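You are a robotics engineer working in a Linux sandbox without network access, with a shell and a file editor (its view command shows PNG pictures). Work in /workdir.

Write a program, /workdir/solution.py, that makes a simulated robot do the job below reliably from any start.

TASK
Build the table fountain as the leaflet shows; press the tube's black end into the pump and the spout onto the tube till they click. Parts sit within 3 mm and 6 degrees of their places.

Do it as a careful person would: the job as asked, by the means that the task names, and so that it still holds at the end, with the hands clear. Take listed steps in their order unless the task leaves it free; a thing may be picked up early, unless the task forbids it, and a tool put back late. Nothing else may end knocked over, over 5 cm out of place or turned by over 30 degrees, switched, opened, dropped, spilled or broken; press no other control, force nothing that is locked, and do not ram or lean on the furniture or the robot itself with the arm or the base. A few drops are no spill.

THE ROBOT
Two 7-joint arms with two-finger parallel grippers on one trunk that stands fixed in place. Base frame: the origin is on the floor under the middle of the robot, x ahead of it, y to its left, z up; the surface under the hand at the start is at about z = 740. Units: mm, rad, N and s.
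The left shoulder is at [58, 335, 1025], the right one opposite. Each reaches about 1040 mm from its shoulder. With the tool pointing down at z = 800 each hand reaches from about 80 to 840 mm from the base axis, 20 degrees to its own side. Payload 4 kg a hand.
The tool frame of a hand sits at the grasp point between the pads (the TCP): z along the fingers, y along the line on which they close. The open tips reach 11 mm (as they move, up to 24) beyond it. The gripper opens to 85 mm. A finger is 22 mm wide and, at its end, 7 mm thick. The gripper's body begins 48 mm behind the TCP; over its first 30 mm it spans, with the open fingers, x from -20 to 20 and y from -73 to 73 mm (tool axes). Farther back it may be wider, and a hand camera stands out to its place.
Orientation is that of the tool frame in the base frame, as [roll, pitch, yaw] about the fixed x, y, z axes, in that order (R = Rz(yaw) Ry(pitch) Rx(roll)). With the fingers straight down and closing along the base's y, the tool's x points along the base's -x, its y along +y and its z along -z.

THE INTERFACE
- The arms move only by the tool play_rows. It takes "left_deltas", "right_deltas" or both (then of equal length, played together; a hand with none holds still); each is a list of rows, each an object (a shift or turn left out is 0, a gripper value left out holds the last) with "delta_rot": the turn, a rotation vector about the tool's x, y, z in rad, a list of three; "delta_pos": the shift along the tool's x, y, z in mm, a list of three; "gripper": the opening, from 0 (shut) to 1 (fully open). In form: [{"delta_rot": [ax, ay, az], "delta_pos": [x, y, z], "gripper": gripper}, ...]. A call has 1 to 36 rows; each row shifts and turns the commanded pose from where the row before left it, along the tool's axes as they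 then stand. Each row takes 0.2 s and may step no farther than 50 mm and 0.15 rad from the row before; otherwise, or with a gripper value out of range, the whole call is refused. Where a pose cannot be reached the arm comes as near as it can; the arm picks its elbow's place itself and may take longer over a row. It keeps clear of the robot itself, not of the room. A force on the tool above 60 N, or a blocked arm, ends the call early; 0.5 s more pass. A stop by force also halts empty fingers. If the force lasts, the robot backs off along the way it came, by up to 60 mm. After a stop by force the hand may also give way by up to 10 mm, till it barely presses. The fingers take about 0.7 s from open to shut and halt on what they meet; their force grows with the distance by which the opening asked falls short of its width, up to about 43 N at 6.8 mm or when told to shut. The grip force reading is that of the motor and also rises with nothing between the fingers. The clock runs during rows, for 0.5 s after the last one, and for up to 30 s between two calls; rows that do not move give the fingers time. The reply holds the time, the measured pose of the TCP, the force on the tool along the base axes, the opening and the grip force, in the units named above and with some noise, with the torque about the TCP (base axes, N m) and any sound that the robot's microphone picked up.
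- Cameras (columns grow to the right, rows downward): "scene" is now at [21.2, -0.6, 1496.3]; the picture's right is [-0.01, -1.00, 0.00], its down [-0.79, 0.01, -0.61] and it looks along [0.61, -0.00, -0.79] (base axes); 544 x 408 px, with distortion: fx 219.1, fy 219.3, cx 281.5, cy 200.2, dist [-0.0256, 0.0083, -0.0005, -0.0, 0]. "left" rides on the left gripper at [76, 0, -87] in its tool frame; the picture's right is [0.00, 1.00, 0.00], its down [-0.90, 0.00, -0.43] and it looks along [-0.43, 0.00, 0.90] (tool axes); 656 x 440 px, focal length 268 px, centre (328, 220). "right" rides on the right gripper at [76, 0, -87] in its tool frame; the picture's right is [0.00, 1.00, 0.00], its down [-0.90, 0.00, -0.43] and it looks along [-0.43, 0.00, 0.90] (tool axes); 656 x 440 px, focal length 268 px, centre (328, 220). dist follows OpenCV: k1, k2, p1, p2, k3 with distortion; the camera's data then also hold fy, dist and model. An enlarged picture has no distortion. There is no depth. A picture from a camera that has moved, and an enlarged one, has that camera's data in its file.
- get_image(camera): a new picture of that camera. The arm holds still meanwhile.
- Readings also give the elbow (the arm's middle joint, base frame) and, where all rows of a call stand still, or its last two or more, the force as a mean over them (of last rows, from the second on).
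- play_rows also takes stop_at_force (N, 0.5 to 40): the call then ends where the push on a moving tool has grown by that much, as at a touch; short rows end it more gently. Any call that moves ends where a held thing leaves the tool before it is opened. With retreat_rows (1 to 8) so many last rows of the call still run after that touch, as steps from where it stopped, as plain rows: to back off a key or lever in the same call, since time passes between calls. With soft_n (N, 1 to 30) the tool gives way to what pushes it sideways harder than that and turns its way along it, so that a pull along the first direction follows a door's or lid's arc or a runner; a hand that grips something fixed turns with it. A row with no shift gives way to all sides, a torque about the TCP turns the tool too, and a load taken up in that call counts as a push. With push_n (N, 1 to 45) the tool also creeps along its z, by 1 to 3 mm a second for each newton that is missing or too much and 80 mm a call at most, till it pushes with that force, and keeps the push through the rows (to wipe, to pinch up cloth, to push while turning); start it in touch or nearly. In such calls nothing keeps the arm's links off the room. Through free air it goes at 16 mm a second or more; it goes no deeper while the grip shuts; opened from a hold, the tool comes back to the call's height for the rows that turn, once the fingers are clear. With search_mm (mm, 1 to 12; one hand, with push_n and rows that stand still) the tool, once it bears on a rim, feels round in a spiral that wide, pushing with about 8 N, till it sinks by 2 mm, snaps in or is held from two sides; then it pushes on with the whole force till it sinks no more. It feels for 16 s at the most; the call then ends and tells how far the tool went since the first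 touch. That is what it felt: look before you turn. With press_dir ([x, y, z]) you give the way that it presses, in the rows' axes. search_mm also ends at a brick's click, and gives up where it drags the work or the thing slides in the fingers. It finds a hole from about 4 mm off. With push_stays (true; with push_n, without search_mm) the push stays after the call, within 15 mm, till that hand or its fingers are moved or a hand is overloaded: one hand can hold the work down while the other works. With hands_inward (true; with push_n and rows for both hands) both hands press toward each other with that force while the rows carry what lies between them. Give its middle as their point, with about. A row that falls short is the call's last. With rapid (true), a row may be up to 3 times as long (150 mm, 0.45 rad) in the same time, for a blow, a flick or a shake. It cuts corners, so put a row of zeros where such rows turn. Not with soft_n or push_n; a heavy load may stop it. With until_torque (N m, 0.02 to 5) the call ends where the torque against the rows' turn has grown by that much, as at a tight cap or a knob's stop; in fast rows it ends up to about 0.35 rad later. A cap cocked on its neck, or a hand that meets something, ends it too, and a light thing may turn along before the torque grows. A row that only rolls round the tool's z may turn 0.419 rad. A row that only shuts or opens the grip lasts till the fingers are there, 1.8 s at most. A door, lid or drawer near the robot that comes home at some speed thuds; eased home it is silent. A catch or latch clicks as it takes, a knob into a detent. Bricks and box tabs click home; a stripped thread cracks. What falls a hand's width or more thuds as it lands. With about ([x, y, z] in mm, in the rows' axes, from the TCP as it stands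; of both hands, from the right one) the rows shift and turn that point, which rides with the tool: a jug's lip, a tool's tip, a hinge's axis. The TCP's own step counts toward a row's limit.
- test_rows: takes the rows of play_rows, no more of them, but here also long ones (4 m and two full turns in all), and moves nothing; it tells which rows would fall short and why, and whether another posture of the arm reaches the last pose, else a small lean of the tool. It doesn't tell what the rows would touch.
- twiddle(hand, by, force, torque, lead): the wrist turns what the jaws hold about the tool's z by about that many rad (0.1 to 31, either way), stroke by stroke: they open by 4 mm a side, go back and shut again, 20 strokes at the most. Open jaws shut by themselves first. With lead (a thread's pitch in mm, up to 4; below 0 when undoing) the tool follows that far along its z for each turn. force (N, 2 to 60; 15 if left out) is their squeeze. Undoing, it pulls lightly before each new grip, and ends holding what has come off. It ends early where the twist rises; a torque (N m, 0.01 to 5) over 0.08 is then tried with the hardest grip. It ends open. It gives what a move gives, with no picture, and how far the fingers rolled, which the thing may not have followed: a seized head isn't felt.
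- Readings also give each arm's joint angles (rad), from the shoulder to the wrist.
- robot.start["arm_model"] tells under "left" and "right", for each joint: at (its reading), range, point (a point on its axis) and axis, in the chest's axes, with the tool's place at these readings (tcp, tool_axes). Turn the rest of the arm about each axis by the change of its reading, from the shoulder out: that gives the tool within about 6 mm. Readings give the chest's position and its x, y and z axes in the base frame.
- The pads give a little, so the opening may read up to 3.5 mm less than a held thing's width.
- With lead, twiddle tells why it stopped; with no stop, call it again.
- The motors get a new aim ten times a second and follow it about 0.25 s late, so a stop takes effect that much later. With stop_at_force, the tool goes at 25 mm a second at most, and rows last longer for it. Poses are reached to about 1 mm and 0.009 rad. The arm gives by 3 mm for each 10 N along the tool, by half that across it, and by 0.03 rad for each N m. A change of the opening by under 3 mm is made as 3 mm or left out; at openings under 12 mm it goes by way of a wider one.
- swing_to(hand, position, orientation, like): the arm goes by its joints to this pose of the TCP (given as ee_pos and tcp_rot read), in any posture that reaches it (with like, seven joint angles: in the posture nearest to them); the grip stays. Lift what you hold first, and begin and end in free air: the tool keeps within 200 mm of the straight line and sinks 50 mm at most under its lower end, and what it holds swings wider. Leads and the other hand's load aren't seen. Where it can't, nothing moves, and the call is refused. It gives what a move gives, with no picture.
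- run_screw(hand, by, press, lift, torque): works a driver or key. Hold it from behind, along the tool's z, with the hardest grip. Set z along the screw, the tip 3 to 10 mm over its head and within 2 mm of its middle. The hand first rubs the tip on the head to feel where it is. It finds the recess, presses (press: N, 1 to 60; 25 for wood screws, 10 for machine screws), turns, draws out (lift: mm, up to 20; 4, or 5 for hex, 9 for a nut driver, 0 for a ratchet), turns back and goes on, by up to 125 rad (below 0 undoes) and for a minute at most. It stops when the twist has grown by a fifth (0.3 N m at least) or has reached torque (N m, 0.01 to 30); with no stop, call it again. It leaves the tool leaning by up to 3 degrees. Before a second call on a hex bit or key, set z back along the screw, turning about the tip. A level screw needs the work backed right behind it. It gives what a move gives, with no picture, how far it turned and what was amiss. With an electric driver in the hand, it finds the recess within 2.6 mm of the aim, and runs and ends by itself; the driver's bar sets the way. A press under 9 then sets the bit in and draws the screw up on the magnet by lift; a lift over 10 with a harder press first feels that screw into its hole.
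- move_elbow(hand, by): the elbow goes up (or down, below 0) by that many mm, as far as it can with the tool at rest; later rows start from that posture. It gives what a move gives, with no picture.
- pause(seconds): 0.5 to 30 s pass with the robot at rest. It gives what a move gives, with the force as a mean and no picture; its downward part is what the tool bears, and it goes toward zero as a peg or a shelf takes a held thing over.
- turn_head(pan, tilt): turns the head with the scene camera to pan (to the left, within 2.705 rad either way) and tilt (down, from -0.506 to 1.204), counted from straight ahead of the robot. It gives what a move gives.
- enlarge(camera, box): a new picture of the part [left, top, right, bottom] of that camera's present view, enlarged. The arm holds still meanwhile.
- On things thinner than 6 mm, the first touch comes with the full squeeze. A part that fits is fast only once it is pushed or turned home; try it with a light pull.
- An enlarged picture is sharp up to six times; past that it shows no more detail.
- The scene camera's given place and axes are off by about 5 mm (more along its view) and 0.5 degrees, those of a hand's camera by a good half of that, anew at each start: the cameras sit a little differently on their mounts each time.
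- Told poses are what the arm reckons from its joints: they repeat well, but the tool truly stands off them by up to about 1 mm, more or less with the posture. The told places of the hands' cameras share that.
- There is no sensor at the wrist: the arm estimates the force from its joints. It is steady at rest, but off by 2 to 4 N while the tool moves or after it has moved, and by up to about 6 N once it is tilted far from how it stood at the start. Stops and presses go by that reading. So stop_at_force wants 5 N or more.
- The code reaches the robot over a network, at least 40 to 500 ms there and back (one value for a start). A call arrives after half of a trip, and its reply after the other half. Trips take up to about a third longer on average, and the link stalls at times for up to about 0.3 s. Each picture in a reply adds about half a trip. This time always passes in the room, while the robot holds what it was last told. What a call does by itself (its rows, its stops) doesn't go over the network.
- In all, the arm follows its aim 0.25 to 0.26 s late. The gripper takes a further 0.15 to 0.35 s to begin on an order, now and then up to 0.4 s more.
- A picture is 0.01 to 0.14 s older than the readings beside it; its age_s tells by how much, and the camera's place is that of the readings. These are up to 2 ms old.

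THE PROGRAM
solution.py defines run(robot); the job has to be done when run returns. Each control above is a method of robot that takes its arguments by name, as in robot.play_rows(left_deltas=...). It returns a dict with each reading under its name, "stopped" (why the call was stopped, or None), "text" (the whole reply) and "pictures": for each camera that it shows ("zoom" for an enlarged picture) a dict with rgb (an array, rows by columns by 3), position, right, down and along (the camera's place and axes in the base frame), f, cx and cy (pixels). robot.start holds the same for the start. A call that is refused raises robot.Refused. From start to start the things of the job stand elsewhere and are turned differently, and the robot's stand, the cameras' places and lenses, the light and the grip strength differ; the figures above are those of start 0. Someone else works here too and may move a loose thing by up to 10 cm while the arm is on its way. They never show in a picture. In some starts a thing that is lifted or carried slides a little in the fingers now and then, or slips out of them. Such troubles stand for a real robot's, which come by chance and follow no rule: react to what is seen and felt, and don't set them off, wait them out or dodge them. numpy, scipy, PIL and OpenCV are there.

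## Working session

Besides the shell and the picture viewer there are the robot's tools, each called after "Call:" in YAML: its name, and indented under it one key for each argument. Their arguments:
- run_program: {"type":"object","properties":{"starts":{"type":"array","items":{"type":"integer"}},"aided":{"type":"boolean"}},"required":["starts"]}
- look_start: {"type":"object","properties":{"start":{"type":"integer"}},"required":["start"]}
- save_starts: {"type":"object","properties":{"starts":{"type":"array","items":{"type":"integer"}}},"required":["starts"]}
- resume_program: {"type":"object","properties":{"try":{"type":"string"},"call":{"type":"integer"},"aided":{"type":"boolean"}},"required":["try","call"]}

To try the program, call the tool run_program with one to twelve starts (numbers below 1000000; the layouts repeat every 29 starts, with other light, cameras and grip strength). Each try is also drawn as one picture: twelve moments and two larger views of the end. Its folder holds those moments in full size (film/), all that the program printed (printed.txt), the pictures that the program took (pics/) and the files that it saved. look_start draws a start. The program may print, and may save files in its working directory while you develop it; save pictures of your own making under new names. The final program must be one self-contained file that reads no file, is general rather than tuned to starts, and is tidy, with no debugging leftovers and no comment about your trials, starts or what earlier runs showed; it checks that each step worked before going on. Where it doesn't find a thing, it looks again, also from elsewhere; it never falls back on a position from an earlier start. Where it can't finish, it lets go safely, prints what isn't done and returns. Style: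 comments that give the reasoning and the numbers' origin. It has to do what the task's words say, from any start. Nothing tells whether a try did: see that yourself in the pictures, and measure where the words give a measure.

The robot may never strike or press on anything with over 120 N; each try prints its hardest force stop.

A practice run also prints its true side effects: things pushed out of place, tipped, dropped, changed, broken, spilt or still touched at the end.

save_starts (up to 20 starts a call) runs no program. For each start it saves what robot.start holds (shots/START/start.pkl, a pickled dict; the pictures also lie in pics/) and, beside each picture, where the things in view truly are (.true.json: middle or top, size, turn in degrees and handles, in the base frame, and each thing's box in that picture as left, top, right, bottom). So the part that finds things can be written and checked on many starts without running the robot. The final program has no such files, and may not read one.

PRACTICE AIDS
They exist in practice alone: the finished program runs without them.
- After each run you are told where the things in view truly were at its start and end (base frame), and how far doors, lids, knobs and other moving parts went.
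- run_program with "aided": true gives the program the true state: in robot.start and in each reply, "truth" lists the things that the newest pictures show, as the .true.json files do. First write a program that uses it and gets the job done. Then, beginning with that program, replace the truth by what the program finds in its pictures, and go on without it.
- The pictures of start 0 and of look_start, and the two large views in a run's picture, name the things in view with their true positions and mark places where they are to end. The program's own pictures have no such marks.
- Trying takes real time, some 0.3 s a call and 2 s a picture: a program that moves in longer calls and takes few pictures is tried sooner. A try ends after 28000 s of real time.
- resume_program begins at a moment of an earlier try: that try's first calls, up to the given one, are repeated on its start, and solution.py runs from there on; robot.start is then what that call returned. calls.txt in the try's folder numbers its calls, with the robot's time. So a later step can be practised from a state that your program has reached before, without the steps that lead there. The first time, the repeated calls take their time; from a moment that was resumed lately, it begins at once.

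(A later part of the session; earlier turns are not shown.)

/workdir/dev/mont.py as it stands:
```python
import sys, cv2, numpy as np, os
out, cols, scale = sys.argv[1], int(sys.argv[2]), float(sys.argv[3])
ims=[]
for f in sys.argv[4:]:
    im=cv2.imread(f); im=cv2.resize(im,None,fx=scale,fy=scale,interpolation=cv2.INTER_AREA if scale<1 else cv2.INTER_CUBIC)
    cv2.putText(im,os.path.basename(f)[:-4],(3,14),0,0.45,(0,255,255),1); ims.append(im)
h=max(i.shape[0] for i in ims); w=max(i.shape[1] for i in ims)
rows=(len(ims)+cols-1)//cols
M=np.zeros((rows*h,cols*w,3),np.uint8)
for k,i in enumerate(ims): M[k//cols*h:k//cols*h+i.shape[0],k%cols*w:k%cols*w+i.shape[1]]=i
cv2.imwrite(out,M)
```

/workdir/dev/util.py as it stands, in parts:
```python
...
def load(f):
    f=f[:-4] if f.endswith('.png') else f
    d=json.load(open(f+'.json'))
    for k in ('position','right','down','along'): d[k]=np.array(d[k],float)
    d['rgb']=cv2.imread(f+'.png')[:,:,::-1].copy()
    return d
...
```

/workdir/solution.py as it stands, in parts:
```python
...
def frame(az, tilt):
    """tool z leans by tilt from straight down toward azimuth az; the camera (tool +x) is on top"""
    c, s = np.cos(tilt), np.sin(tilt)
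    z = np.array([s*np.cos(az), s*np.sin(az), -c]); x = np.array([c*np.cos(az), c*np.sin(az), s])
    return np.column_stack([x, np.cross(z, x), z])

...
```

```bash
cd /workdir; cat runs/006*/printed.txt | cut -c1-260; ls runs/006*/pics/*.png | xargs -n1 basename | tr '\n' ' '
```

```text
left go [ 500.  268. 1080.] err [-10.3   0.  -16.8] rot [-0.003 -0.004 -0.501] q [-0.501  1.1   -2.04   1.422  1.117  2.051  3.061] el [378.9, 522.2, 1221.1] F [0.4, 0.5, 0.6] clock 2.6
left go [ 520.  200. 1080.] err [-30.4  66.7 -18. ] rot [ 0.714 -0.134 -2.686] q [-0.499  1.098 -2.037  1.424  1.115  2.049  3.058] el [379.9, 521.0, 1221.0] F [-0.6, -0.2, 1.1] clock 3.4
right go [ 450. -250. 1080.] err [-3.4 19.7 -3.5] rot [ 0.004 -0.004  0.326] q [-0.445  1.059 -2.086  1.499  1.031  2.047  3.06 ] el [382.1, -499.9, 1236.1] F [0.0, -0.2, -0.1] clock 6.3
right go [ 520. -200. 1050.] err [-74.8 -28.6  25.8] rot [-1.242 -0.125  2.676] q [-0.442  1.058 -2.084  1.504  1.03   2.046  3.063] el [383.0, -498.9, 1236.0] F [0.8, -0.7, 0.1] clock 7.0
right go [ 580. -130.  880.] err [-134.7  -97.3  193.4] rot [-1.789 -0.176  2.338] q [-0.433  1.065 -2.094  1.522  1.049  2.051  3.06 ] el [386.1, -497.0, 1233.1] F [1.9, -1.7, 0.5] clock 7.9
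left go [465.4 159.9 860. ] err [ 23.  106.  201.2] rot [ 0.703 -0.131 -2.67 ] q [-0.501  1.1   -2.042  1.44   1.119  2.044  3.065] el [379.9, 521.8, 1220.9] F [-2.1, 0.3, 1.1] clock 9.3
left go [465.4 159.9 778. ] err [ 21.7 104.6 280.7] rot [ 0.702 -0.117 -2.658] q [-0.499  1.1   -2.04   1.457  1.122  2.039  3.061] el [380.0, 521.0, 1221.1] F [-1.0, 1.9, 1.3] clock 10.1
   | None | ["left joints allow a turn about the tool's z of: [0.0, -6.283]"] 0.0 34.6 [-1.2, 1.9, 1.3]
left go [465.4 159.9 880. ] err [ 20.9 103.2 177.6] rot [ 0.697 -0.122 -2.644] q [-0.49   1.112 -2.056  1.463  1.133  2.051  3.061] el [384.0, 520.0, 1216.0] F [-0.7, 1.1, 1.6] clock 12.5
left go [675.4  23.9 880. ] err [-189.   237.8  175.2] rot [ 0.686 -0.117 -2.639] q [-0.492  1.115 -2.058  1.477  1.138  2.044  3.061] el [383.7, 519.9, 1215.1] F [-0.3, -0.8, -0.2] clock 13.2
left go [675.4  23.9 805. ] err [-189.   235.4  248.4] rot [ 0.687 -0.104 -2.624] q [-0.485  1.114 -2.053  1.485  1.143  2.039  3.065] el [385.0, 517.9, 1215.1] F [-2.4, 0.7, -0.8] clock 14.0
left go [675.4  23.9 805. ] err [-188.9  233.9  245.9] rot [ 0.678 -0.109 -2.612] q [-0.478  1.129 -2.068  1.494  1.157  2.047  3.063] el [389.1, 516.8, 1210.2] F [0.1, 0.2, 1.9] clock 14.8
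left go [675.4  23.9 775. ] err [-189.3  228.2  263.1] rot [ 0.647 -0.076 -2.561] q [-0.463  1.161 -2.089  1.56   1.201  2.047  3.058] el [397.0, 514.9, 1197.0] F [-1.6, -0.6, -0.2] clock 19.0
   | None | ['left hand out of reach, approached as far as the arm can: row 2 (row 2: joint 6, 7 at its end (1 is at the shoulder); short by 4.0 mm and 0.017 rad)', "left joints allow a turn about the tool's z of: [0.0, -6.283]"] 0.0 33.9 [-1.6, -0.6, -0.2]
left go [ 675.4   23.9 1000. ] err [-189.8  227.    38.5] rot [ 0.644 -0.079 -2.553] q [-0.459  1.161 -2.089  1.559  1.201  2.047  3.065] el [397.1, 514.0, 1197.8] F [-0.6, -0.6, 0.3] clock 21.3
   TRUTH cordless fountain pump [470.0, 156.0, 761.0] 0 [740.0, 782.0]
   TRUTH pump cover [652.0, 216.0, 774.0] 0 [740.0, 808.0]
   TRUTH fountain basin [680.0, 20.0, 765.0] 0 [740.0, 790.0]
left go [ 663.4  329.8 1000. ] err [-177.6  -79.    37.3] rot [ 1.024 -0.411 -2.08 ] q [-0.461  1.162 -2.087  1.562  1.203  2.046  3.063] el [397.2, 514.1, 1197.0] F [-1.3, 0.4, 0.7] clock 22.7
left go [691.6 319.5 890. ] err [-206.   -68.7  146.3] rot [ 1.019 -0.399 -2.07 ] q [-0.459  1.161 -2.086  1.573  1.208  2.044  3.065] el [397.1, 512.9, 1197.9] F [-0.9, 1.1, 0.5] clock 23.4
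left go [742.4 301.1 890. ] err [-256.6  -50.2  145.5] rot [ 1.019 -0.399 -2.07 ] q [-0.459  1.162 -2.084  1.574  1.21   2.042  3.065] el [398.1, 513.1, 1197.0] F [-1.3, 0.7, 0.7] clock 24.2
   | None | ["left joints allow a turn about the tool's z of: [0.0, -6.283]"] 0.0 35.2 [-1.3, 0.7, 0.8]
left go [742.4 301.1 990. ] err [-256.7  -50.2   45.5] rot [ 1.006 -0.396 -2.065] q [-0.463  1.162 -2.089  1.585  1.213  2.039  3.068] el [397.1, 513.9, 1196.9] F [0.0, 0.1, 0.3] clock 26.5
   TRUTH brass riser tube [748.0, 299.0, 847.0] 0 [746.0, 948.0]
   TRUTH tube block [748.0, 299.0, 757.0] 0 [740.0, 774.0]
left go [674.8  23.  990. ] err [-189.5  225.3   44.2] rot [ 1.084 -0.3   -2.196] q [-0.449  1.168 -2.094  1.593  1.225  2.049  3.061] el [399.9, 510.1, 1194.9] F [0.3, -0.2, 1.7] clock 27.3
left go [674.8  23.  945. ] err [-188.6  223.2   88.1] rot [ 1.072 -0.296 -2.19 ] q [-0.447  1.168 -2.094  1.6    1.232  2.042  3.065] el [400.9, 510.0, 1195.1] F [0.4, 1.1, 0.3] clock 28.3
left go [674.8  23.  945. ] err [-188.6  220.8   86.6] rot [ 1.068 -0.283 -2.177] q [-0.44   1.166 -2.087  1.611  1.239  2.04   3.063] el [401.9, 506.9, 1195.9] F [-0.9, -1.1, 0.9] clock 29.1
left go [674.8  23.  905. ] err [-185.3  182.4   88.9] rot [ 0.897 -0.123 -1.921] q [-0.3    1.206 -2.035  1.843  1.435  2.04   3.06 ] el [428.8, 460.2, 1180.0] F [-1.2, 0.0, -0.6] clock 42.7
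   | None | ['left hand out of reach, approached as far as the arm can: row 6 (row 6: joint 6, 7 at its end (1 is at the shoulder); short by 3.0 mm and 0.017 rad)', "left joints allow a turn about the tool's z of: [0.0, -6.283]"] 0.0 34.8 [-1.2, 0.0, -0.6]
   TRUTH cordless fountain pump [470.0, 156.0, 761.0] 0 [740.0, 782.0]
   TRUTH pump cover [652.0, 216.0, 774.0] 0 [740.0, 808.0]
   TRUTH brass riser tube [748.0, 299.0, 847.0] 0 [746.0, 948.0]
   TRUTH tube block [748.0, 299.0, 757.0] 0 [740.0, 774.0]
left go [489.5 205.4 991.9] err [-1.2 -0.8  1.8] rot [ 0.889 -0.118 -1.902] q [-0.298  1.203 -2.033  1.854  1.438  2.04   3.067] el [429.0, 458.0, 1181.9] F [-0.1, 0.2, -1.9] clock 43.9
   | None | ['left hand out of reach, approached as far as the arm can: row 1 (row 1: joint 6, 7 at its end (1 is at the shoulder); short by 1.0 mm and 0.105 rad)', "left joints allow a turn about the tool's z of: [0.0, -6.283]"] 0.0 34.5 [-0.1, 0.2, -1.9]
left go [488.3 204.6 991.7] err [-0.9 -0.1  2.2] rot [ 0.877 -0.113 -1.898] q [-0.3    1.201 -2.037  1.868  1.442  2.037  3.065] el [428.9, 459.1, 1182.0] F [0.9, -0.1, -0.9] clock 44.7
   | None | ['left hand out of reach, approached as far as the arm can: row 1 (row 1: joint 6, 7 at its end (1 is at the shoulder); short by 1.0 mm and 0.105 rad)', "left joints allow a turn about the tool's z of: [0.0, -6.283]"] 0.0 34.6 [0.9, -0.1, -0.9]
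left go [487.4 204.5 991.9] err [-1.3 -0.4  1.1] rot [ 0.874 -0.104 -1.883] q [-0.29   1.206 -2.039  1.88   1.449  2.049  3.06 ] el [430.1, 456.2, 1179.9] F [-0.8, -1.4, 0.6] clock 45.5
   | None | ['left hand out of reach, approached as far as the arm can: row 1 (row 1: joint 6, 7 at its end (1 is at the shoulder); short by 1.0 mm and 0.105 rad)', "left joints allow a turn about the tool's z of: [0.0, -6.283]"] 0.0 34.6 [-0.8, -1.4, 0.6]
left go [486.1 204.1 991. ] err [-1.2 -0.3  0.7] rot [ 0.869 -0.096 -1.871] q [-0.286  1.203 -2.033  1.892  1.452  2.049  3.056] el [430.1, 455.2, 1181.0] F [-1.4, 0.1, -1.6] clock 46.2
   | None | ['left hand out of reach, approached as far as the arm can: row 1 (row 1: joint 6, 7 at its end (1 is at the shoulder); short by 1.0 mm and 0.122 rad)', "left joints allow a turn about the tool's z of: [0.0, -6.283]"] 0.0 34.2 [-1.4, 0.1, -1.6]
left go [484.9 203.8 989.7] err [-1.  -0.2  2.2] rot [ 0.853 -0.094 -1.861] q [-0.29   1.203 -2.037  1.906  1.456  2.044  3.06 ] el [430.1, 455.9, 1182.0] F [-0.7, 0.2, 0.0] clock 47.0
   | None | ['left hand out of reach, approached as far as the arm can: row 1 (row 1: joint 6, 7 at its end (1 is at the shoulder); short by 1.0 mm and 0.122 rad)', "left joints allow a turn about the tool's z of: [0.0, -6.283]"] 0.0 34.6 [-0.7, 0.2, 0.0]
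left go [483.9 203.6 989.9] err [-1.2 -1.   1.1] rot [ 0.855 -0.095 -1.848] q [-0.284  1.201 -2.033  1.909  1.454  2.046  3.063] el [431.0, 453.1, 1182.1] F [-1.4, 0.1, 1.0] clock 47.8
   | None | ['left hand out of reach, approached as far as the arm can: row 1 (row 1: joint 6, 7 at its end (1 is at the shoulder); short by 1.0 mm and 0.122 rad)', "left joints allow a turn about the tool's z of: [0.0, -6.283]"] 0.0 34.5 [-1.4, 0.1, 1.0]
   TRUTH cordless fountain pump [470.0, 156.0, 761.0] 0 [740.0, 782.0]
   TRUTH pump cover [652.0, 216.0, 774.0] 0 [740.0, 808.0]
   TRUTH brass riser tube [748.0, 299.0, 847.0] 0 [746.0, 948.0]
   TRUTH tube block [748.0, 299.0, 757.0] 0 [740.0, 774.0]
left go [628.  50. 991.] err [-145.3  152.7    0. ] rot [ 0.85  -0.085 -1.848] q [-0.284  1.199 -2.032  1.918  1.459  2.044  3.056] el [430.1, 453.0, 1183.1] F [-0.8, 0.2, -0.8] clock 50.3
left go [ 628.   50. 1050.] err [-145.5  151.4  -58.9] rot [ 0.85  -0.086 -1.836] q [-0.278  1.197 -2.026  1.916  1.459  2.046  3.063] el [431.0, 450.9, 1184.1] F [-1.4, -0.1, -0.6] clock 51.1
   TRUTH cordless fountain pump [470.0, 156.0, 761.0] 0 [740.0, 782.0]
   TRUTH pump cover [652.0, 216.0, 774.0] 0 [740.0, 808.0]
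   TRUTH brass riser tube [748.0, 299.0, 847.0] 0 [746.0, 948.0]
   TRUTH tube block [748.0, 299.0, 757.0] 0 [740.0, 774.0]
000_left.png 000_right.png 000_scene.png 011_left.png 016_left.png 017_right.png 018_zoom.png 026_scene.png 031_left.png 034_scene.png 038_left.png 039_right.png 040_zoom.png 048_scene.png 049_left.png 050_right.png 051_zoom.png 058_scene.png 059_left.png 060_right.png 061_zoom.png 065_scene.png 
```

```bash
cd /workdir && python3 - <<'EOF'
import pickle
for s in range(20):
    d = pickle.load(open(f'shots/{s}/start.pkl','rb'))
    print(s, d['left_tcp_rot'], d['right_tcp_rot'], d['left_joint angles'][6], d['right_joint angles'][6], end=' | ' if s%2==0 else '\n')
EOF
cat > dev/m_head.py <<'EOF'
import numpy as np
import cv2
from scipy import ndimage
from scipy.optimize import least_squares
from scipy.spatial import cKDTree
from scipy.spatial.transform import Rotation

TABLE = 740.0
UP = np.array([0.0, 0.0, 1.0])
rad = np.radians


class Trouble(Exception):
    pass
EOF
cat > dev/m_kin.py <<'EOF'


def heading(az):
    return np.array([np.cos(az), np.sin(az), 0.0])


def tool_axes(az, tilt):
    """Tool frame whose fingers lean by tilt from straight down toward az, with the camera on top."""
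    z = np.sin(tilt) * heading(az) - np.cos(tilt) * UP
    x = np.cos(tilt) * heading(az) + np.sin(tilt) * UP
    return np.column_stack([x, np.cross(z, x), z])


def pose(xy, z, az, tilt, back=0.0):
    """A pose is [x, y, z, az, tilt]; this one has its TCP `back` mm short of xy along az."""
    return np.array([xy[0] - back * np.cos(az), xy[1] - back * np.sin(az), z, az, tilt])


def between(a, b, step=40.0, turn=0.12):
    """Evenly spaced poses from a (left out) to b. A held part stays upright as long as tilt stays."""
    n = int(np.ceil(max(np.linalg.norm(b[:3] - a[:3]) / step, np.linalg.norm(b[3:] - a[3:]) / turn, 1)))
    return [a + (b - a) * k / n for k in range(1, n + 1)]


def turn_between(R0, R1):
    return cv2.Rodrigues(R0.T @ R1)[0].ravel()


class Chain:
    """The arm's joints as robot.start tells them, in the base frame."""

    def __init__(self, start, hand):
        model = start["arm_model"][hand]
        A, origin = np.array(start["chest axes"], float).T, np.array(start["chest position"], float)
        self.at, self.range = np.array(model["at"]), np.array(model["range"])
        self.points = np.array(model["point"]) @ A.T + origin
        self.axes = np.array(model["axis"]) @ A.T
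        self.axes /= np.linalg.norm(self.axes, axis=1)[:, None]
        self.tcp = A @ np.array(model["tcp"]) + origin
        self.R = Rotation.from_matrix(A @ np.array(model["tool_axes"]).T).as_matrix()

    def forward(self, q):
        R, t = np.eye(3), np.zeros(3)
        points, axes = np.zeros((7, 3)), np.zeros((7, 3))
        for i in range(7):
            points[i], axes[i] = R @ self.points[i] + t, R @ self.axes[i]
            R = R @ cv2.Rodrigues(self.axes[i] * (q[i] - self.at[i]))[0]
            t = points[i] - R @ self.points[i]
        return R @ self.tcp + t, R @ self.R, points, axes

    def solve(self, q, target, rounds=8):
        """Least joint motion from q to the pose, which is how the arm itself follows rows."""
        goal = tool_axes(*target[3:])
        for _ in range(rounds):
            p, R, points, axes = self.forward(q)
            miss = np.r_[(target[:3] - p) / 300, R @ turn_between(R, goal)]
            if np.linalg.norm(miss) < 3e-3:
                return q
            J = np.vstack([np.cross(axes, p - points).T / 300, axes.T])
            dq = J.T @ np.linalg.solve(J @ J.T + 1e-3 * np.eye(6), miss)
            q = q + dq * min(1.0, 0.4 / np.abs(dq).max())
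        return None

    def margin(self, q):
        """Distance in rad to the nearest joint limit; a nearly straight elbow counts as a limit."""
        return min((q - self.range[:, 0]).min(), (self.range[:, 1] - q).min(), q[3] - 0.3)


def finger_reach(opening):
    """How far the tips stand beyond the TCP: 11 mm when open, 24 near shut (57 mm links)."""
    return 11 + 57 * (np.sqrt(1 - ((opening - 10) / 114) ** 2) - 0.753)


def hand_hull(opening):
    """Points on the hand's skin in the tool frame."""
    def box(x, y, z):
        grid = np.meshgrid(*[np.linspace(a, b, int(np.ceil(abs(b - a) / 14)) + 1) for a, b in (x, y, z)])
        return np.stack(grid, -1).reshape(-1, 3)
    tip, half = finger_reach(opening), opening / 2
    side = np.vstack([box((-11, 11), (half, half + 8), (tip - 15, tip)),
                      box((-11, 11), (half, half + 15), (tip - 38, tip - 15)),
                      box((-19, 19), (half, half + 27), (tip - 60, tip - 38)),
                      box((-20, 20), (0, 52 + opening / 4), (-88, -48))])
    around = np.linspace(0, 2 * np.pi, 16, endpoint=False)
    wrist = [[39 * np.cos(a), 39 * np.sin(a), z] for a in around for z in range(-100, -300, -16)]
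    return np.vstack([side, side * [1, -1, 1], wrist,
                      box((-57, -37), (-16, 16), (-118, -80)),      # plug box under the body
                      box((61, 93), (-16, 16), (-114, -82)),        # camera
                      box((37, 72), (-45, 45), (-165, -140))])      # the wrist's own camera housing
EOF
cat > dev/m_arm.py <<'EOF'


PARK_Z = 1120.0


class Arm:
    def __init__(self, robot, hand):
        self.robot, self.hand, self.reading = robot, hand, robot.start
        self.chain = Chain(robot.start, hand)
        self.side = 1 if hand == "left" else -1
        self.parked = np.array([420.0, 480.0 * self.side, PARK_Z, rad(15) * self.side, rad(30)])
        self.rest = self.chain.solve(np.array([-0.3, 0.1, 0, 2.0, 0, 0.5, 0]), self.parked, 60)
        self.az = 0.0
        self.mount = np.zeros(6)

    def read(self, name):
        return np.array(self.reading[f"{self.hand}_{name}"], float)

    @property
    def p(self):
        return self.read("ee_pos")

    @property
    def R(self):
        return Rotation.from_euler("xyz", self.read("tcp_rot")).as_matrix()

    @property
    def pose(self):
        R = self.R
        az = np.arctan2(R[0, 1], -R[1, 1])
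        az += 2 * np.pi * np.round((self.az - az) / (2 * np.pi))
        return np.r_[self.p, az, np.arctan2(R[2, 0], -R[2, 2])]

    def play(self, rows, **how):
        for i in range(0, len(rows), 36):
            self.reading = self.robot.play_rows(**{f"{self.hand}_deltas": rows[i:i + 36]}, **how)
            extra = [l for l in self.reading['text'].split('\n') if not l.startswith(('left_','right_','chest','head','clock','left joints','right joints'))]
            if extra or self.reading['stopped']: log('   TEXT', self.reading['stopped'], extra)
            if self.reading["stopped"]:
                break
        return self.reading["stopped"]

    def go(self, *targets, step=40.0, opening=None, **how):
        p, R, last, rows = self.p, self.R, self.pose, []
        for target in targets:
            for via in between(last, target, step):
                R1 = tool_axes(*via[3:])
                rows.append({"delta_pos": (R.T @ (via[:3] - p)).tolist(), "delta_rot": turn_between(R, R1).tolist()})
                p, R = via[:3], R1
            last = target
        if opening is not None:
            rows[0]["gripper"] = opening / 85
        stopped = self.play(rows, **how)
        self.az = last[3]
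        log(self.hand, 'go', np.round(last[:3],1), np.round(np.degrees(last[3:])), 'err', np.round(self.p-last[:3],1), np.round(turn_between(R, self.R),3), 'F', self.read('wrist_force'), 'w', self.read('grip_width'), 't', self.reading['clock'])
        return stopped

    def grip(self, opening):
        self.play([{"gripper": opening / 85}])
        log(self.hand, 'grip', opening, self.read('grip_width'), self.read('grip_force'), 'F', self.read('wrist_force'))
        return float(self.read("grip_width"))

    def trace(self, q, start, targets, room=None, hull=None):
        """Follows a path in the model. Gives the last posture, the least joint margin and clearance."""
        margin, clear = np.inf, np.inf
        for target in targets:
            for via in between(start, target):
                q = self.chain.solve(q, via)
                if q is None:
                    return None, -1.0, -1.0
                margin = min(margin, self.chain.margin(q))
            start = target
        return q, margin, clear

    def park(self):
        here = self.pose
        high = np.r_[here[:2], max(here[2], 1080), here[3:]]
        best = max((self.parked + [0, 0, 0, k * 2 * np.pi, 0] for k in (-1, 0, 1)),
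                   key=lambda goal: self.trace(self.read("joint angles"), here, [high, goal])[1])
        self.go(high, best)
        self.az = self.parked[3]
        log('park q', self.read('joint angles'), np.round(self.rest,2))
        if np.abs(self.read("joint angles") - self.rest).max() > 0.5:
            self.reading = self.robot.swing_to(hand=self.hand, position=self.parked[:3].tolist(), like=self.rest.tolist(),
                orientation=Rotation.from_matrix(tool_axes(*self.parked[3:])).as_euler("xyz").tolist())
            log('swung q', self.read('joint angles'), self.reading['clock'])
EOF
cat > dev/m_dbg.py <<'EOF'


_LOG = open('log.txt', 'w')
np.set_printoptions(precision=3, suppress=True, linewidth=200)
def log(*a):
    print(*a, file=_LOG, flush=True)
EOF
cat > dev/e3.py <<'EOF'

def project(pic, P):
    d = np.asarray(P, float)-pic['position']
    z = d@pic['along']
    return np.stack([pic['cx']+pic['f']*(d@pic['right'])/z, pic['cy']+pic['f']*(d@pic['down'])/z], -1)

def zoom(robot, cam, pic, P, k=4):
    u, v = project(pic, P); h, w = pic['rgb'].shape[:2]
    a, b = w/k/2, h/k/2
    u = np.clip(u, a, w-a); v = np.clip(v, b, h-b)
    return robot.enlarge(camera=cam, box=[float(u-a), float(v-b), float(u+a), float(v+b)])['pictures']['zoom']

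def run(robot):
    L, Rr = Arm(robot,'left'), Arm(robot,'right')
    T = {t['name']: np.array(t['centre']) for t in robot.start['truth']}
    D = np.radians
    B = T['fountain basin']
    L.park(); Rr.park()
    def truth(names):
        r = robot.get_image(camera='scene')
        for t in r['truth']:
            if any(n in t['name'] for n in names): log('   TRUTH', t['name'], t['centre'], t['tilt'], t['foot_top_z'])
    def pics(P):
        robot.get_image(camera='left')
        pic = robot.get_image(camera='right')['pictures']['right']
        zoom(robot,'right',pic,P,3)
    def P(c,z,az,t,a): return pose(c,z,D(az),D(t),a)
    Rr.go(P([560,-180],1050,60,70,0), P([590,-140],850,60,80,0))
    c = T['cordless fountain pump']
    L.go(P(c,1050,-40,30,6), P(c,860,-40,30,6), opening=62)
    for k in range(3): L.go(P(c,860,-40,30,6))
    for k in range(2): L.play([{}]); log(L.p)
    L.go(P(c,778,-40,30,6),stop_at_force=8)
    L.grip(0); robot.get_image(camera='left')
    L.go(P(c,880,-40,30,6), P(B,880,-40,30,6), P(B,805,-40,30,6)); L.go(P(B,805,-40,30,6))
    pics(B+[0,0,10])
    L.go(P(B,775,-40,30,6),stop_at_force=7,step=3)
    L.grip(60); L.go(P(B,1000,-40,30,6)); truth(['pump','basin'])
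    c = T['brass riser tube']
    L.go(P(c,1000,-20,55,90), P(c,895,-20,55,60), opening=40); L.go(P(c,895,-20,55,6))
    L.grip(0); robot.get_image(camera='left')
    L.go(P(c,995,-20,55,6),step=10); truth(['tube'])
    L.go(P(B,995,-30,55,6), P(B,950,-30,55,6)); L.go(P(B,950,-30,55,6))
    pics(B+[0,0,30])
    L.go(P(B,910,-30,55,6),stop_at_force=8,step=2); truth(['tube','pump']); pics(B+[0,0,30])
    for k in range(8):
        L.go(L.pose-[0,0,2,0,0],step=1)
        if 'click' in L.reading['text']: break
    truth(['tube','pump']); pics(B+[0,0,30])
    L.grip(40); L.go(P(B,L.p[2],-30,55,60), P(B,1050,-30,55,60)); truth(['tube','pump'])
EOF
cat dev/m_head.py dev/m_dbg.py dev/m_kin.py dev/m_arm.py dev/e3.py > solution.py
```

```text
0 [-3.141, 0.001, -3.141] [-3.142, 0.0, 3.141] 2.758 2.48 | 1 [-3.142, 0.002, 3.142] [-3.141, 0.0, 3.142] 2.745 2.52
2 [3.142, 0.0, -3.14] [3.14, 0.0, -3.139] 2.597 2.503 | 3 [3.141, 0.0, -3.141] [-3.141, 0.0, -3.14] 2.388 2.477
4 [-3.142, 0.0, -3.14] [3.142, 0.0, 3.141] 2.4 2.505 | 5 [3.141, 0.0, 3.142] [3.141, 0.002, -3.14] 2.464 2.527
6 [-3.138, 0.0, -3.14] [3.141, 0.0, 3.142] 2.71 2.515 | 7 [3.14, 0.0, -3.14] [-3.141, 0.0, -3.141] 2.805 2.48
8 [3.14, 0.0, 3.142] [3.142, 0.002, -3.142] -2.372 2.464 | 9 [-3.14, 0.002, 3.141] [-3.141, 0.0, 3.14] 2.728 2.45
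10 [-3.142, 0.0, -3.14] [-3.141, 0.0, -3.142] 2.37 2.416 | 11 [-3.141, 0.0, -3.141] [-3.142, 0.0, -3.14] 2.409 2.471
12 [3.141, -0.002, 3.14] [3.142, 0.0, 3.14] 2.698 2.503 | 13 [3.142, -0.002, 3.138] [-3.141, 0.0, -3.14] 2.845 2.555
14 [-3.142, 0.0, 3.142] [3.14, -0.002, 3.14] 2.505 2.499 | 15 [-3.141, 0.0, 3.141] [3.14, 0.002, 3.141] -2.391 2.501
16 [3.14, 0.0, 3.14] [3.141, 0.0, -3.141] 2.587 2.543 | 17 [-3.141, 0.0, -3.14] [3.141, 0.0, -3.14] -2.381 2.557
18 [-3.14, 0.0, 3.141] [-3.142, 0.0, -3.14] 2.588 2.517 | 19 [-3.138, 0.0, 3.141] [-3.14, 0.0, 3.14] 2.766 2.522
```

Call:
run_program:
  starts: [0]
  aided: true

```text
start 0: the program ran to its end; ended at 69 s after 52 calls; force stops 0; side effects: none; picture: runs/007_start0/film.png
truly, at the start (base frame, mm): cordless fountain pump middle [470.0, 156.0, 761.0], turned 94.0 degrees; pump cover middle [652.0, 216.0, 774.0], turned -85.0 degrees; large fountain dish middle [511.0, -250.0, 753.0], turned -100.0 degrees; white glazed bead middle [493.0, 45.0, 752.0], turned -11.0 degrees; middle fountain dish middle [706.0, -195.0, 753.0], turned -85.0 degrees; brown glazed bead middle [907.0, 270.0, 752.0], turned -127.0 degrees; small fountain dish middle [748.0, 179.0, 753.0], turned -90.0 degrees; blue glazed bead middle [574.0, 413.0, 752.0], turned 9.0 degrees; brass riser tube middle [748.0, 299.0, 847.0], turned 112.0 degrees; bud spout middle [414.0, 20.0, 758.0], turned -133.0 degrees; tube block middle [748.0, 299.0, 757.0], turned -68.0 degrees; fountain basin middle [680.0, 20.0, 765.0], turned -90.0 degrees
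truly, at the end (base frame, mm): cordless fountain pump middle [680.0, 20.0, 770.0], turned 94.0 degrees; pump cover middle [652.0, 216.0, 774.0], turned -85.0 degrees; large fountain dish middle [511.0, -250.0, 753.0], turned -100.0 degrees; white glazed bead middle [493.0, 45.0, 752.0], turned -11.0 degrees; middle fountain dish middle [706.0, -195.0, 753.0], turned -85.0 degrees; brown glazed bead middle [907.0, 270.0, 752.0], turned -127.0 degrees; small fountain dish middle [748.0, 179.0, 753.0], turned -90.0 degrees; blue glazed bead middle [574.0, 413.0, 752.0], turned 9.0 degrees; brass riser tube middle [680.0, 20.0, 880.0], turned 102.0 degrees; bud spout middle [414.0, 20.0, 758.0], turned -133.0 degrees; fountain basin middle [680.0, 20.0, 765.0], turned -90.0 degrees; middle mould piece middle [620.0, -458.0, 779.0], turned 80.0 degrees; leaflet middle [949.0, 20.0, 873.0], turned -90.0 degrees; tube block middle [747.0, 299.0, 757.0], turned -68.0 degrees; socketed mould end middle [700.0, -545.0, 779.0], turned -102.0 degrees
```

```bash
cd /workdir; cat runs/007*/log.txt | cut -c1-220; ls runs/007*/pics/*.png | xargs -n1 basename | tr '\n' ' '
```

```text
left go [ 420.  480. 1120.] [15. 30.] err [0.2 0.3 0.7] [-0.     0.     0.002] F [-0.6  1.1 -1.1] w 85.2 t 7.0
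park q [-0.791 -0.173 -0.241  1.899 -0.227  0.915  0.374] [-0.48 -0.17  0.01  1.91 -0.14  0.9   0.28]
right go [ 420. -480. 1120.] [-15.  30.] err [0.6 0.2 0.5] [ 0.002  0.003 -0.002] F [ 0.7 -1.7  0.5] w 85.2 t 13.8
park q [-0.735 -0.173 -0.197  1.904 -0.216  0.906  0.361] [-0.48 -0.17  0.01  1.91 -0.14  0.9   0.28]
right go [ 590. -140.  850.] [60. 80.] err [-0.9  0.  -1. ] [ 0.004 -0.003  0.002] F [-2.2 -2.   1.1] w 85.2 t 18.3
left go [465.4 159.9 860. ] [-40.  30.] err [-0.  -1.1  0. ] [-0.001  0.001 -0.002] F [-2.8  1.4  0.2] w 62.4 t 21.8
left go [465.4 159.9 860. ] [-40.  30.] err [-0.   0.2 -0.3] [-0.001  0.    -0.002] F [-1.6  1.7  0.9] w 62.4 t 22.6
left go [465.4 159.9 860. ] [-40.  30.] err [ 0.1  0.2 -0.3] [-0.001  0.    -0.002] F [-1.7  1.7  0.9] w 62.4 t 23.3
left go [465.4 159.9 860. ] [-40.  30.] err [-0.   0.2 -0.4] [-0.001  0.    -0.002] F [-1.7  1.8  0.9] w 62.4 t 24.1
[465.4 160.1 859.7]
[465.5 160.1 859.7]
left go [465.4 159.9 778. ] [-40.  30.] err [-0.4 -0.2  0.5] [ 0.    -0.004  0.006] F [-0.5  0.8  1.5] w 62.4 t 29.5
left grip 0 42.8 42.1 F [-0.4  0.4  1.3]
left go [675.4  23.9 805. ] [-40.  30.] err [1.  0.5 1.5] [0.    0.001 0.004] F [-1.5  0.   0.4] w 42.8 t 34.2
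left go [675.4  23.9 805. ] [-40.  30.] err [-0.4 -0.1 -1.8] [ 0.006  0.    -0.004] F [-1.   0.5  0.2] w 42.8 t 35.0
   TEXT stopped in row 9 (left hand): the force on the tool changed by as much as was asked; the commanded pose now lies on the row's line, as far along as the tool got ["stopped in row 9 (left hand): the force on the to
left go [675.4  23.9 775. ] [-40.  30.] err [ 0.1 -0.5 13. ] [-0.004  0.003 -0.   ] F [-0.7  0.4  1.3] w 42.8 t 37.7
left grip 60 60.0 0.1 F [-0.6  0.6  0.8]
left go [ 675.4   23.9 1000. ] [-40.  30.] err [-0.7  0.3 -0.2] [-0.002 -0.004 -0.   ] F [-1.3  0.4 -0.6] w 60.0 t 40.6
   TRUTH cordless fountain pump [680.0, 20.0, 770.0] 0 [749.0, 791.0]
   TRUTH pump cover [652.0, 216.0, 774.0] 0 [740.0, 808.0]
   TRUTH fountain basin [680.0, 20.0, 765.0] 0 [740.0, 790.0]
left go [691.6 319.5 895. ] [-20.  55.] err [ 0.7 -0.3 -0.2] [ 0.003 -0.002  0.004] F [-1.8  0.   0. ] w 40.0 t 43.5
left go [742.4 301.1 895. ] [-20.  55.] err [-0.2 -0.6  0.7] [-0.002  0.    -0.003] F [-0.4  0.5 -0.8] w 40.0 t 44.5
left grip 0 9.6 42.5 F [ 0.1  0.2 -0.9]
left go [742.4 301.1 995. ] [-20.  55.] err [-0.5 -0.7  0.3] [-0.003  0.    -0.002] F [-2.   0.6 -0.2] w 9.6 t 48.5
   TRUTH brass riser tube [748.0, 298.0, 946.0] 0 [845.0, 1047.0]
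   TRUTH tube block [747.0, 299.0, 757.0] 0 [740.0, 774.0]
left go [674.8  23.  950. ] [-30.  55.] err [ 1.3 -0.1 -1.2] [0.005 0.003 0.   ] F [-0.4  0.6  0.8] w 9.6 t 51.2
left go [674.8  23.  950. ] [-30.  55.] err [-0.1  0.5  0.1] [0.005 0.003 0.   ] F [-1.3  0.3  0.4] w 9.6 t 52.2
   TEXT stopped in row 15 (left hand): the force on the tool changed by as much as was asked; the commanded pose now lies on the row's line, as far along as the tool got ["stopped in row 15 (left hand): the force on the 
left go [674.8  23.  910. ] [-30.  55.] err [-0.2  0.4 20.5] [-0.004 -0.005  0.002] F [-1.7  0.3 -0.1] w 9.6 t 56.1
   TRUTH cordless fountain pump [679.0, 21.0, 770.0] 0 [749.0, 791.0]
   TRUTH pump cover [652.0, 216.0, 774.0] 0 [740.0, 808.0]
   TRUTH brass riser tube [680.0, 20.0, 881.0] 0 [780.0, 982.0]
   TRUTH tube block [747.0, 299.0, 757.0] 0 [740.0, 774.0]
left go [674.6  23.4 928.5] [-30.  55.] err [ 0.1 -0.1  1.9] [-0.001  0.001 -0.001] F [-1.9  0.3  2.2] w 9.6 t 57.5
left go [674.7  23.3 928.4] [-30.  55.] err [ 0.  -0.1  1.9] [-0. -0.  0.] F [-2.5  0.4  4.7] w 9.6 t 58.5
left go [674.7  23.2 928.3] [-30.  55.] err [ 0.3 -0.2  1.9] [0.001 0.    0.   ] F [-3.   0.8  7.3] w 9.6 t 59.5
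left go [675.   23.  928.2] [-30.  55.] err [ 0.1 -0.1  2. ] [-0.001  0.     0.002] F [-4.1  1.6  9.6] w 9.6 t 60.4
left go [675.1  22.9 928.2] [-30.  55.] err [0.3 0.1 1.9] [ 0.001  0.002 -0.   ] F [-4.5  1.5 12.1] w 9.6 t 61.4
   TEXT None ['heard: snap']
left go [675.4  23.  928.1] [-30.  55.] err [-0.3  0.1  0.9] [0.    0.005 0.001] F [-3.9  2.7 14.5] w 9.6 t 62.4
left go [675.1  23.1 927. ] [-30.  55.] err [ 0.2 -0.4  2. ] [0.001 0.002 0.002] F [-4.3  3.1 15.5] w 9.6 t 63.3
left go [675.3  22.7 927. ] [-30.  55.] err [0.3 0.  2. ] [ 0.001 -0.     0.002] F [-4.9  2.2 17.5] w 9.6 t 64.3
   TRUTH cordless fountain pump [680.0, 20.0, 770.0] 0 [749.0, 791.0]
   TRUTH pump cover [652.0, 216.0, 774.0] 0 [740.0, 808.0]
   TRUTH brass riser tube [681.0, 20.0, 880.0] 0 [779.0, 981.0]
   TRUTH tube block [747.0, 299.0, 757.0] 0 [740.0, 774.0]
left grip 40 40.0 0.0 F [-0.2  0.4 -0.3]
left go [ 628.   50. 1050.] [-30.  55.] err [  0.2   0.8 -14.5] [-0.    -0.009 -0.007] F [-1.4  1.7  0.1] w 40.0 t 69.1
   TRUTH cordless fountain pump [680.0, 20.0, 770.0] 0 [749.0, 791.0]
   TRUTH pump cover [652.0, 216.0, 774.0] 0 [740.0, 808.0]
   TRUTH brass riser tube [680.0, 20.0, 880.0] 0 [779.0, 981.0]
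   TRUTH tube block [747.0, 299.0, 757.0] 0 [740.0, 774.0]
000_left.png 000_right.png 000_scene.png 016_left.png 020_left.png 021_right.png 022_zoom.png 027_scene.png 032_left.png 034_scene.png 037_left.png 038_right.png 039_zoom.png 042_scene.png 043_left.png 044_right.png 045_zoom.png 055_scene.png 056_left.png 057_right.png 058_zoom.png 061_scene.png 
```

```bash
cd /workdir/runs/007*/pics;  python3 /workdir/dev/mont.py /tmp/m2.png 3 0.8 016_left.png 020_left.png 022_zoom.png 032_left.png 037_left.png 039_zoom.png 056_left.png 045_zoom.png 058_zoom.png
```

```text
(no output)
```

View /tmp/m2.png

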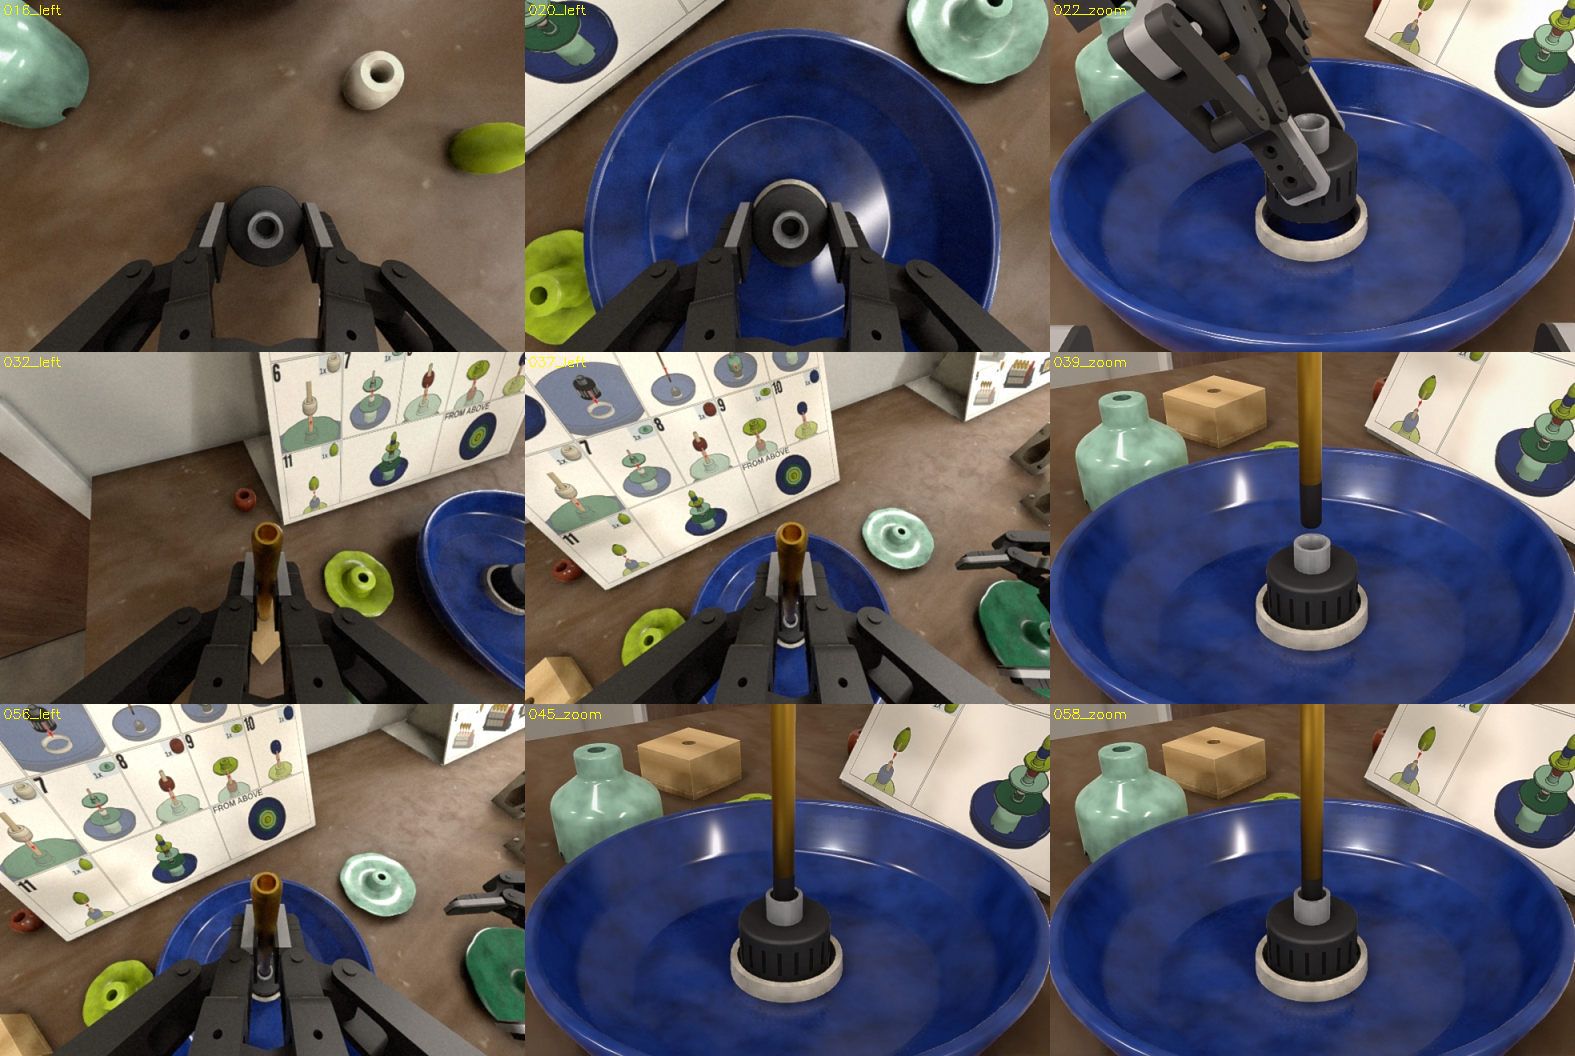

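```bash
cd /workdir && python3 - <<'EOF'
s=open('dev/e3.py').read()
head=s[:s.index('def run')]
open('dev/e4.py','w').write(head+'''
def run(robot):
    log(robot.start.keys())
    if 'arm_model' not in robot.start:
        import pickle
        s0 = pickle.load(open('/workdir/shots/0/start.pkl','rb'))
        robot.start['arm_model'] = s0['arm_model']
    if 'left_ee_pos' not in robot.start:
        robot.start.update(robot.pause(seconds=0.5))
    L, Rr = Arm(robot,'left'), Arm(robot,'right')
    L.az = -0.5; Rr.az = 1
    T = {'cover':[652,216],'large':[511,-250],'white':[493,45],'middle':[706,-195],'brown':[907,270],'small':[748,179],'blue':[574,413],'spout':[414,20]}
    D = np.radians
    B = np.array([680,20,0.])
    def truth(names):
        r = robot.get_image(camera='scene')
        for t in r['truth']:
            if any(n in t['name'] for n in names): log('   TRUTH', t['name'], t['centre'], t['tilt'], t['foot_top_z'])
    def P(c,z,az,t,a): return pose(c,z,D(az),D(t),a)
    def side(P,k=3):
        pic = robot.get_image(camera='right')['pictures']['right']
        zoom(robot,'right',pic,P,k)
    def settle(A,goal):
        for k in range(3):
            if np.abs(A.p-goal[:3]).max()<0.4: break
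            A.go(goal)
    watch = P([600,-130],900,60,105,0)
    Rr.go(watch)
    seat = 749
    for name, az, azp, w, low, h, t in [('cover',-30,-30,31,53,68,55),('large',-75,-50,28,10,26,55),('white',-80,-40,32,3,24,55),('middle',-55,-50,28,10,26,45),('brown',0,-30,32,3,24,45),('small',-10,-30,28,10,26,45),('blue',-30,-30,32,3,24,30),('spout',-60,-30,31,4,37,30)]:
        c = T[name]; a = 12 if t>40 else 8
        zg = low + 24*np.cos(D(t))+11*np.sin(D(t))
        if name in ('large','middle'): Rr.park()
        L.go(P(c,1060,az,t,a), P(c,740+zg+70,az,t,a), opening=w+20); settle(L,P(c,740+zg+70,az,t,a))
        robot.get_image(camera='left')
        L.go(P(c,740+zg,az,t,a), stop_at_force=8)
        L.grip(0); robot.get_image(camera='left')
        L.go(P(c,1000+zg,az,t,a), P(B,1000+zg,azp,t,a))
        if name in ('large','middle'): Rr.go(P([600,-130],1060,60,80,0), watch)
        settle(L,P(B,990+zg,azp,t,a))
        robot.get_image(camera='left'); side(B+[0,0,1000],3); truth([name])
        L.go(P(B,seat+zg-5-(12 if name=='spout' else 0),azp,t,a), stop_at_force=6, step=10)
        log('seat', L.p[2]-zg); robot.get_image(camera='left'); truth([name,'tube'])
        if name=='spout':
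            for k in range(14):
                L.go(L.pose-[0,0,2,0,0],step=1)
                if 'snap' in L.reading['text']: break
            side(B+[0,0,980],3)
        L.grip(w+20); L.go(P(B,L.p[2]+20,azp,t,60)); L.go(P(B,1060,azp,t,60)); truth([name,'tube'])
        seat += h
    side(B+[0,0,900],1.5)
''')
EOF
cat dev/m_head.py dev/m_dbg.py dev/m_kin.py dev/m_arm.py dev/e4.py > solution.py; tail -3 runs/007*/calls.txt
```

```text
50 66.6 s play_rows
51 69.1 s play_rows
52 69.2 s get_image
```

Call:
resume_program:
  try: "007_start0"
  call: 51
  aided: true

```text
start 0: the program ran to its end; ended at 311 s after 190 calls; force stops 0; side effects: none; picture: runs/008_start0/film.png
truly, at the start (base frame, mm): cordless fountain pump middle [470.0, 156.0, 761.0], turned 94.0 degrees; pump cover middle [652.0, 216.0, 774.0], turned -85.0 degrees; large fountain dish middle [511.0, -250.0, 753.0], turned -100.0 degrees; white glazed bead middle [493.0, 45.0, 752.0], turned -11.0 degrees; middle fountain dish middle [706.0, -195.0, 753.0], turned -85.0 degrees; brown glazed bead middle [907.0, 270.0, 752.0], turned -127.0 degrees; small fountain dish middle [748.0, 179.0, 753.0], turned -90.0 degrees; blue glazed bead middle [574.0, 413.0, 752.0], turned 9.0 degrees; brass riser tube middle [748.0, 299.0, 847.0], turned 112.0 degrees; bud spout middle [414.0, 20.0, 758.0], turned -133.0 degrees; tube block middle [748.0, 299.0, 757.0], turned -68.0 degrees; fountain basin middle [680.0, 20.0, 765.0], turned -90.0 degrees
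truly, at the end (base frame, mm): pump cover middle [680.0, 19.0, 783.0], turned -87.0 degrees; large fountain dish middle [681.0, 19.0, 830.0], turned -74.0 degrees; white glazed bead middle [681.0, 20.0, 855.0], turned 30.0 degrees; middle fountain dish middle [680.0, 20.0, 880.0], turned -80.0 degrees; brown glazed bead middle [908.0, 276.0, 752.0], turned -127.0 degrees; small fountain dish middle [680.0, 19.0, 906.0], turned -107.0 degrees; blue glazed bead middle [681.0, 20.0, 931.0], turned 3.0 degrees; brass riser tube middle [680.0, 20.0, 880.0], turned 102.0 degrees; bud spout middle [680.0, 20.0, 988.0], turned -103.0 degrees; fountain basin middle [680.0, 20.0, 765.0], turned -90.0 degrees; middle mould piece middle [620.0, -458.0, 779.0], turned 80.0 degrees; leaflet middle [950.0, 19.0, 873.0], turned -90.0 degrees; tube block middle [747.0, 299.0, 757.0], turned -68.0 degrees; keyed mould end middle [580.0, -552.0, 779.0], turned -80.0 degrees; socketed mould end middle [700.0, -545.0, 779.0], turned -102.0 degrees
```

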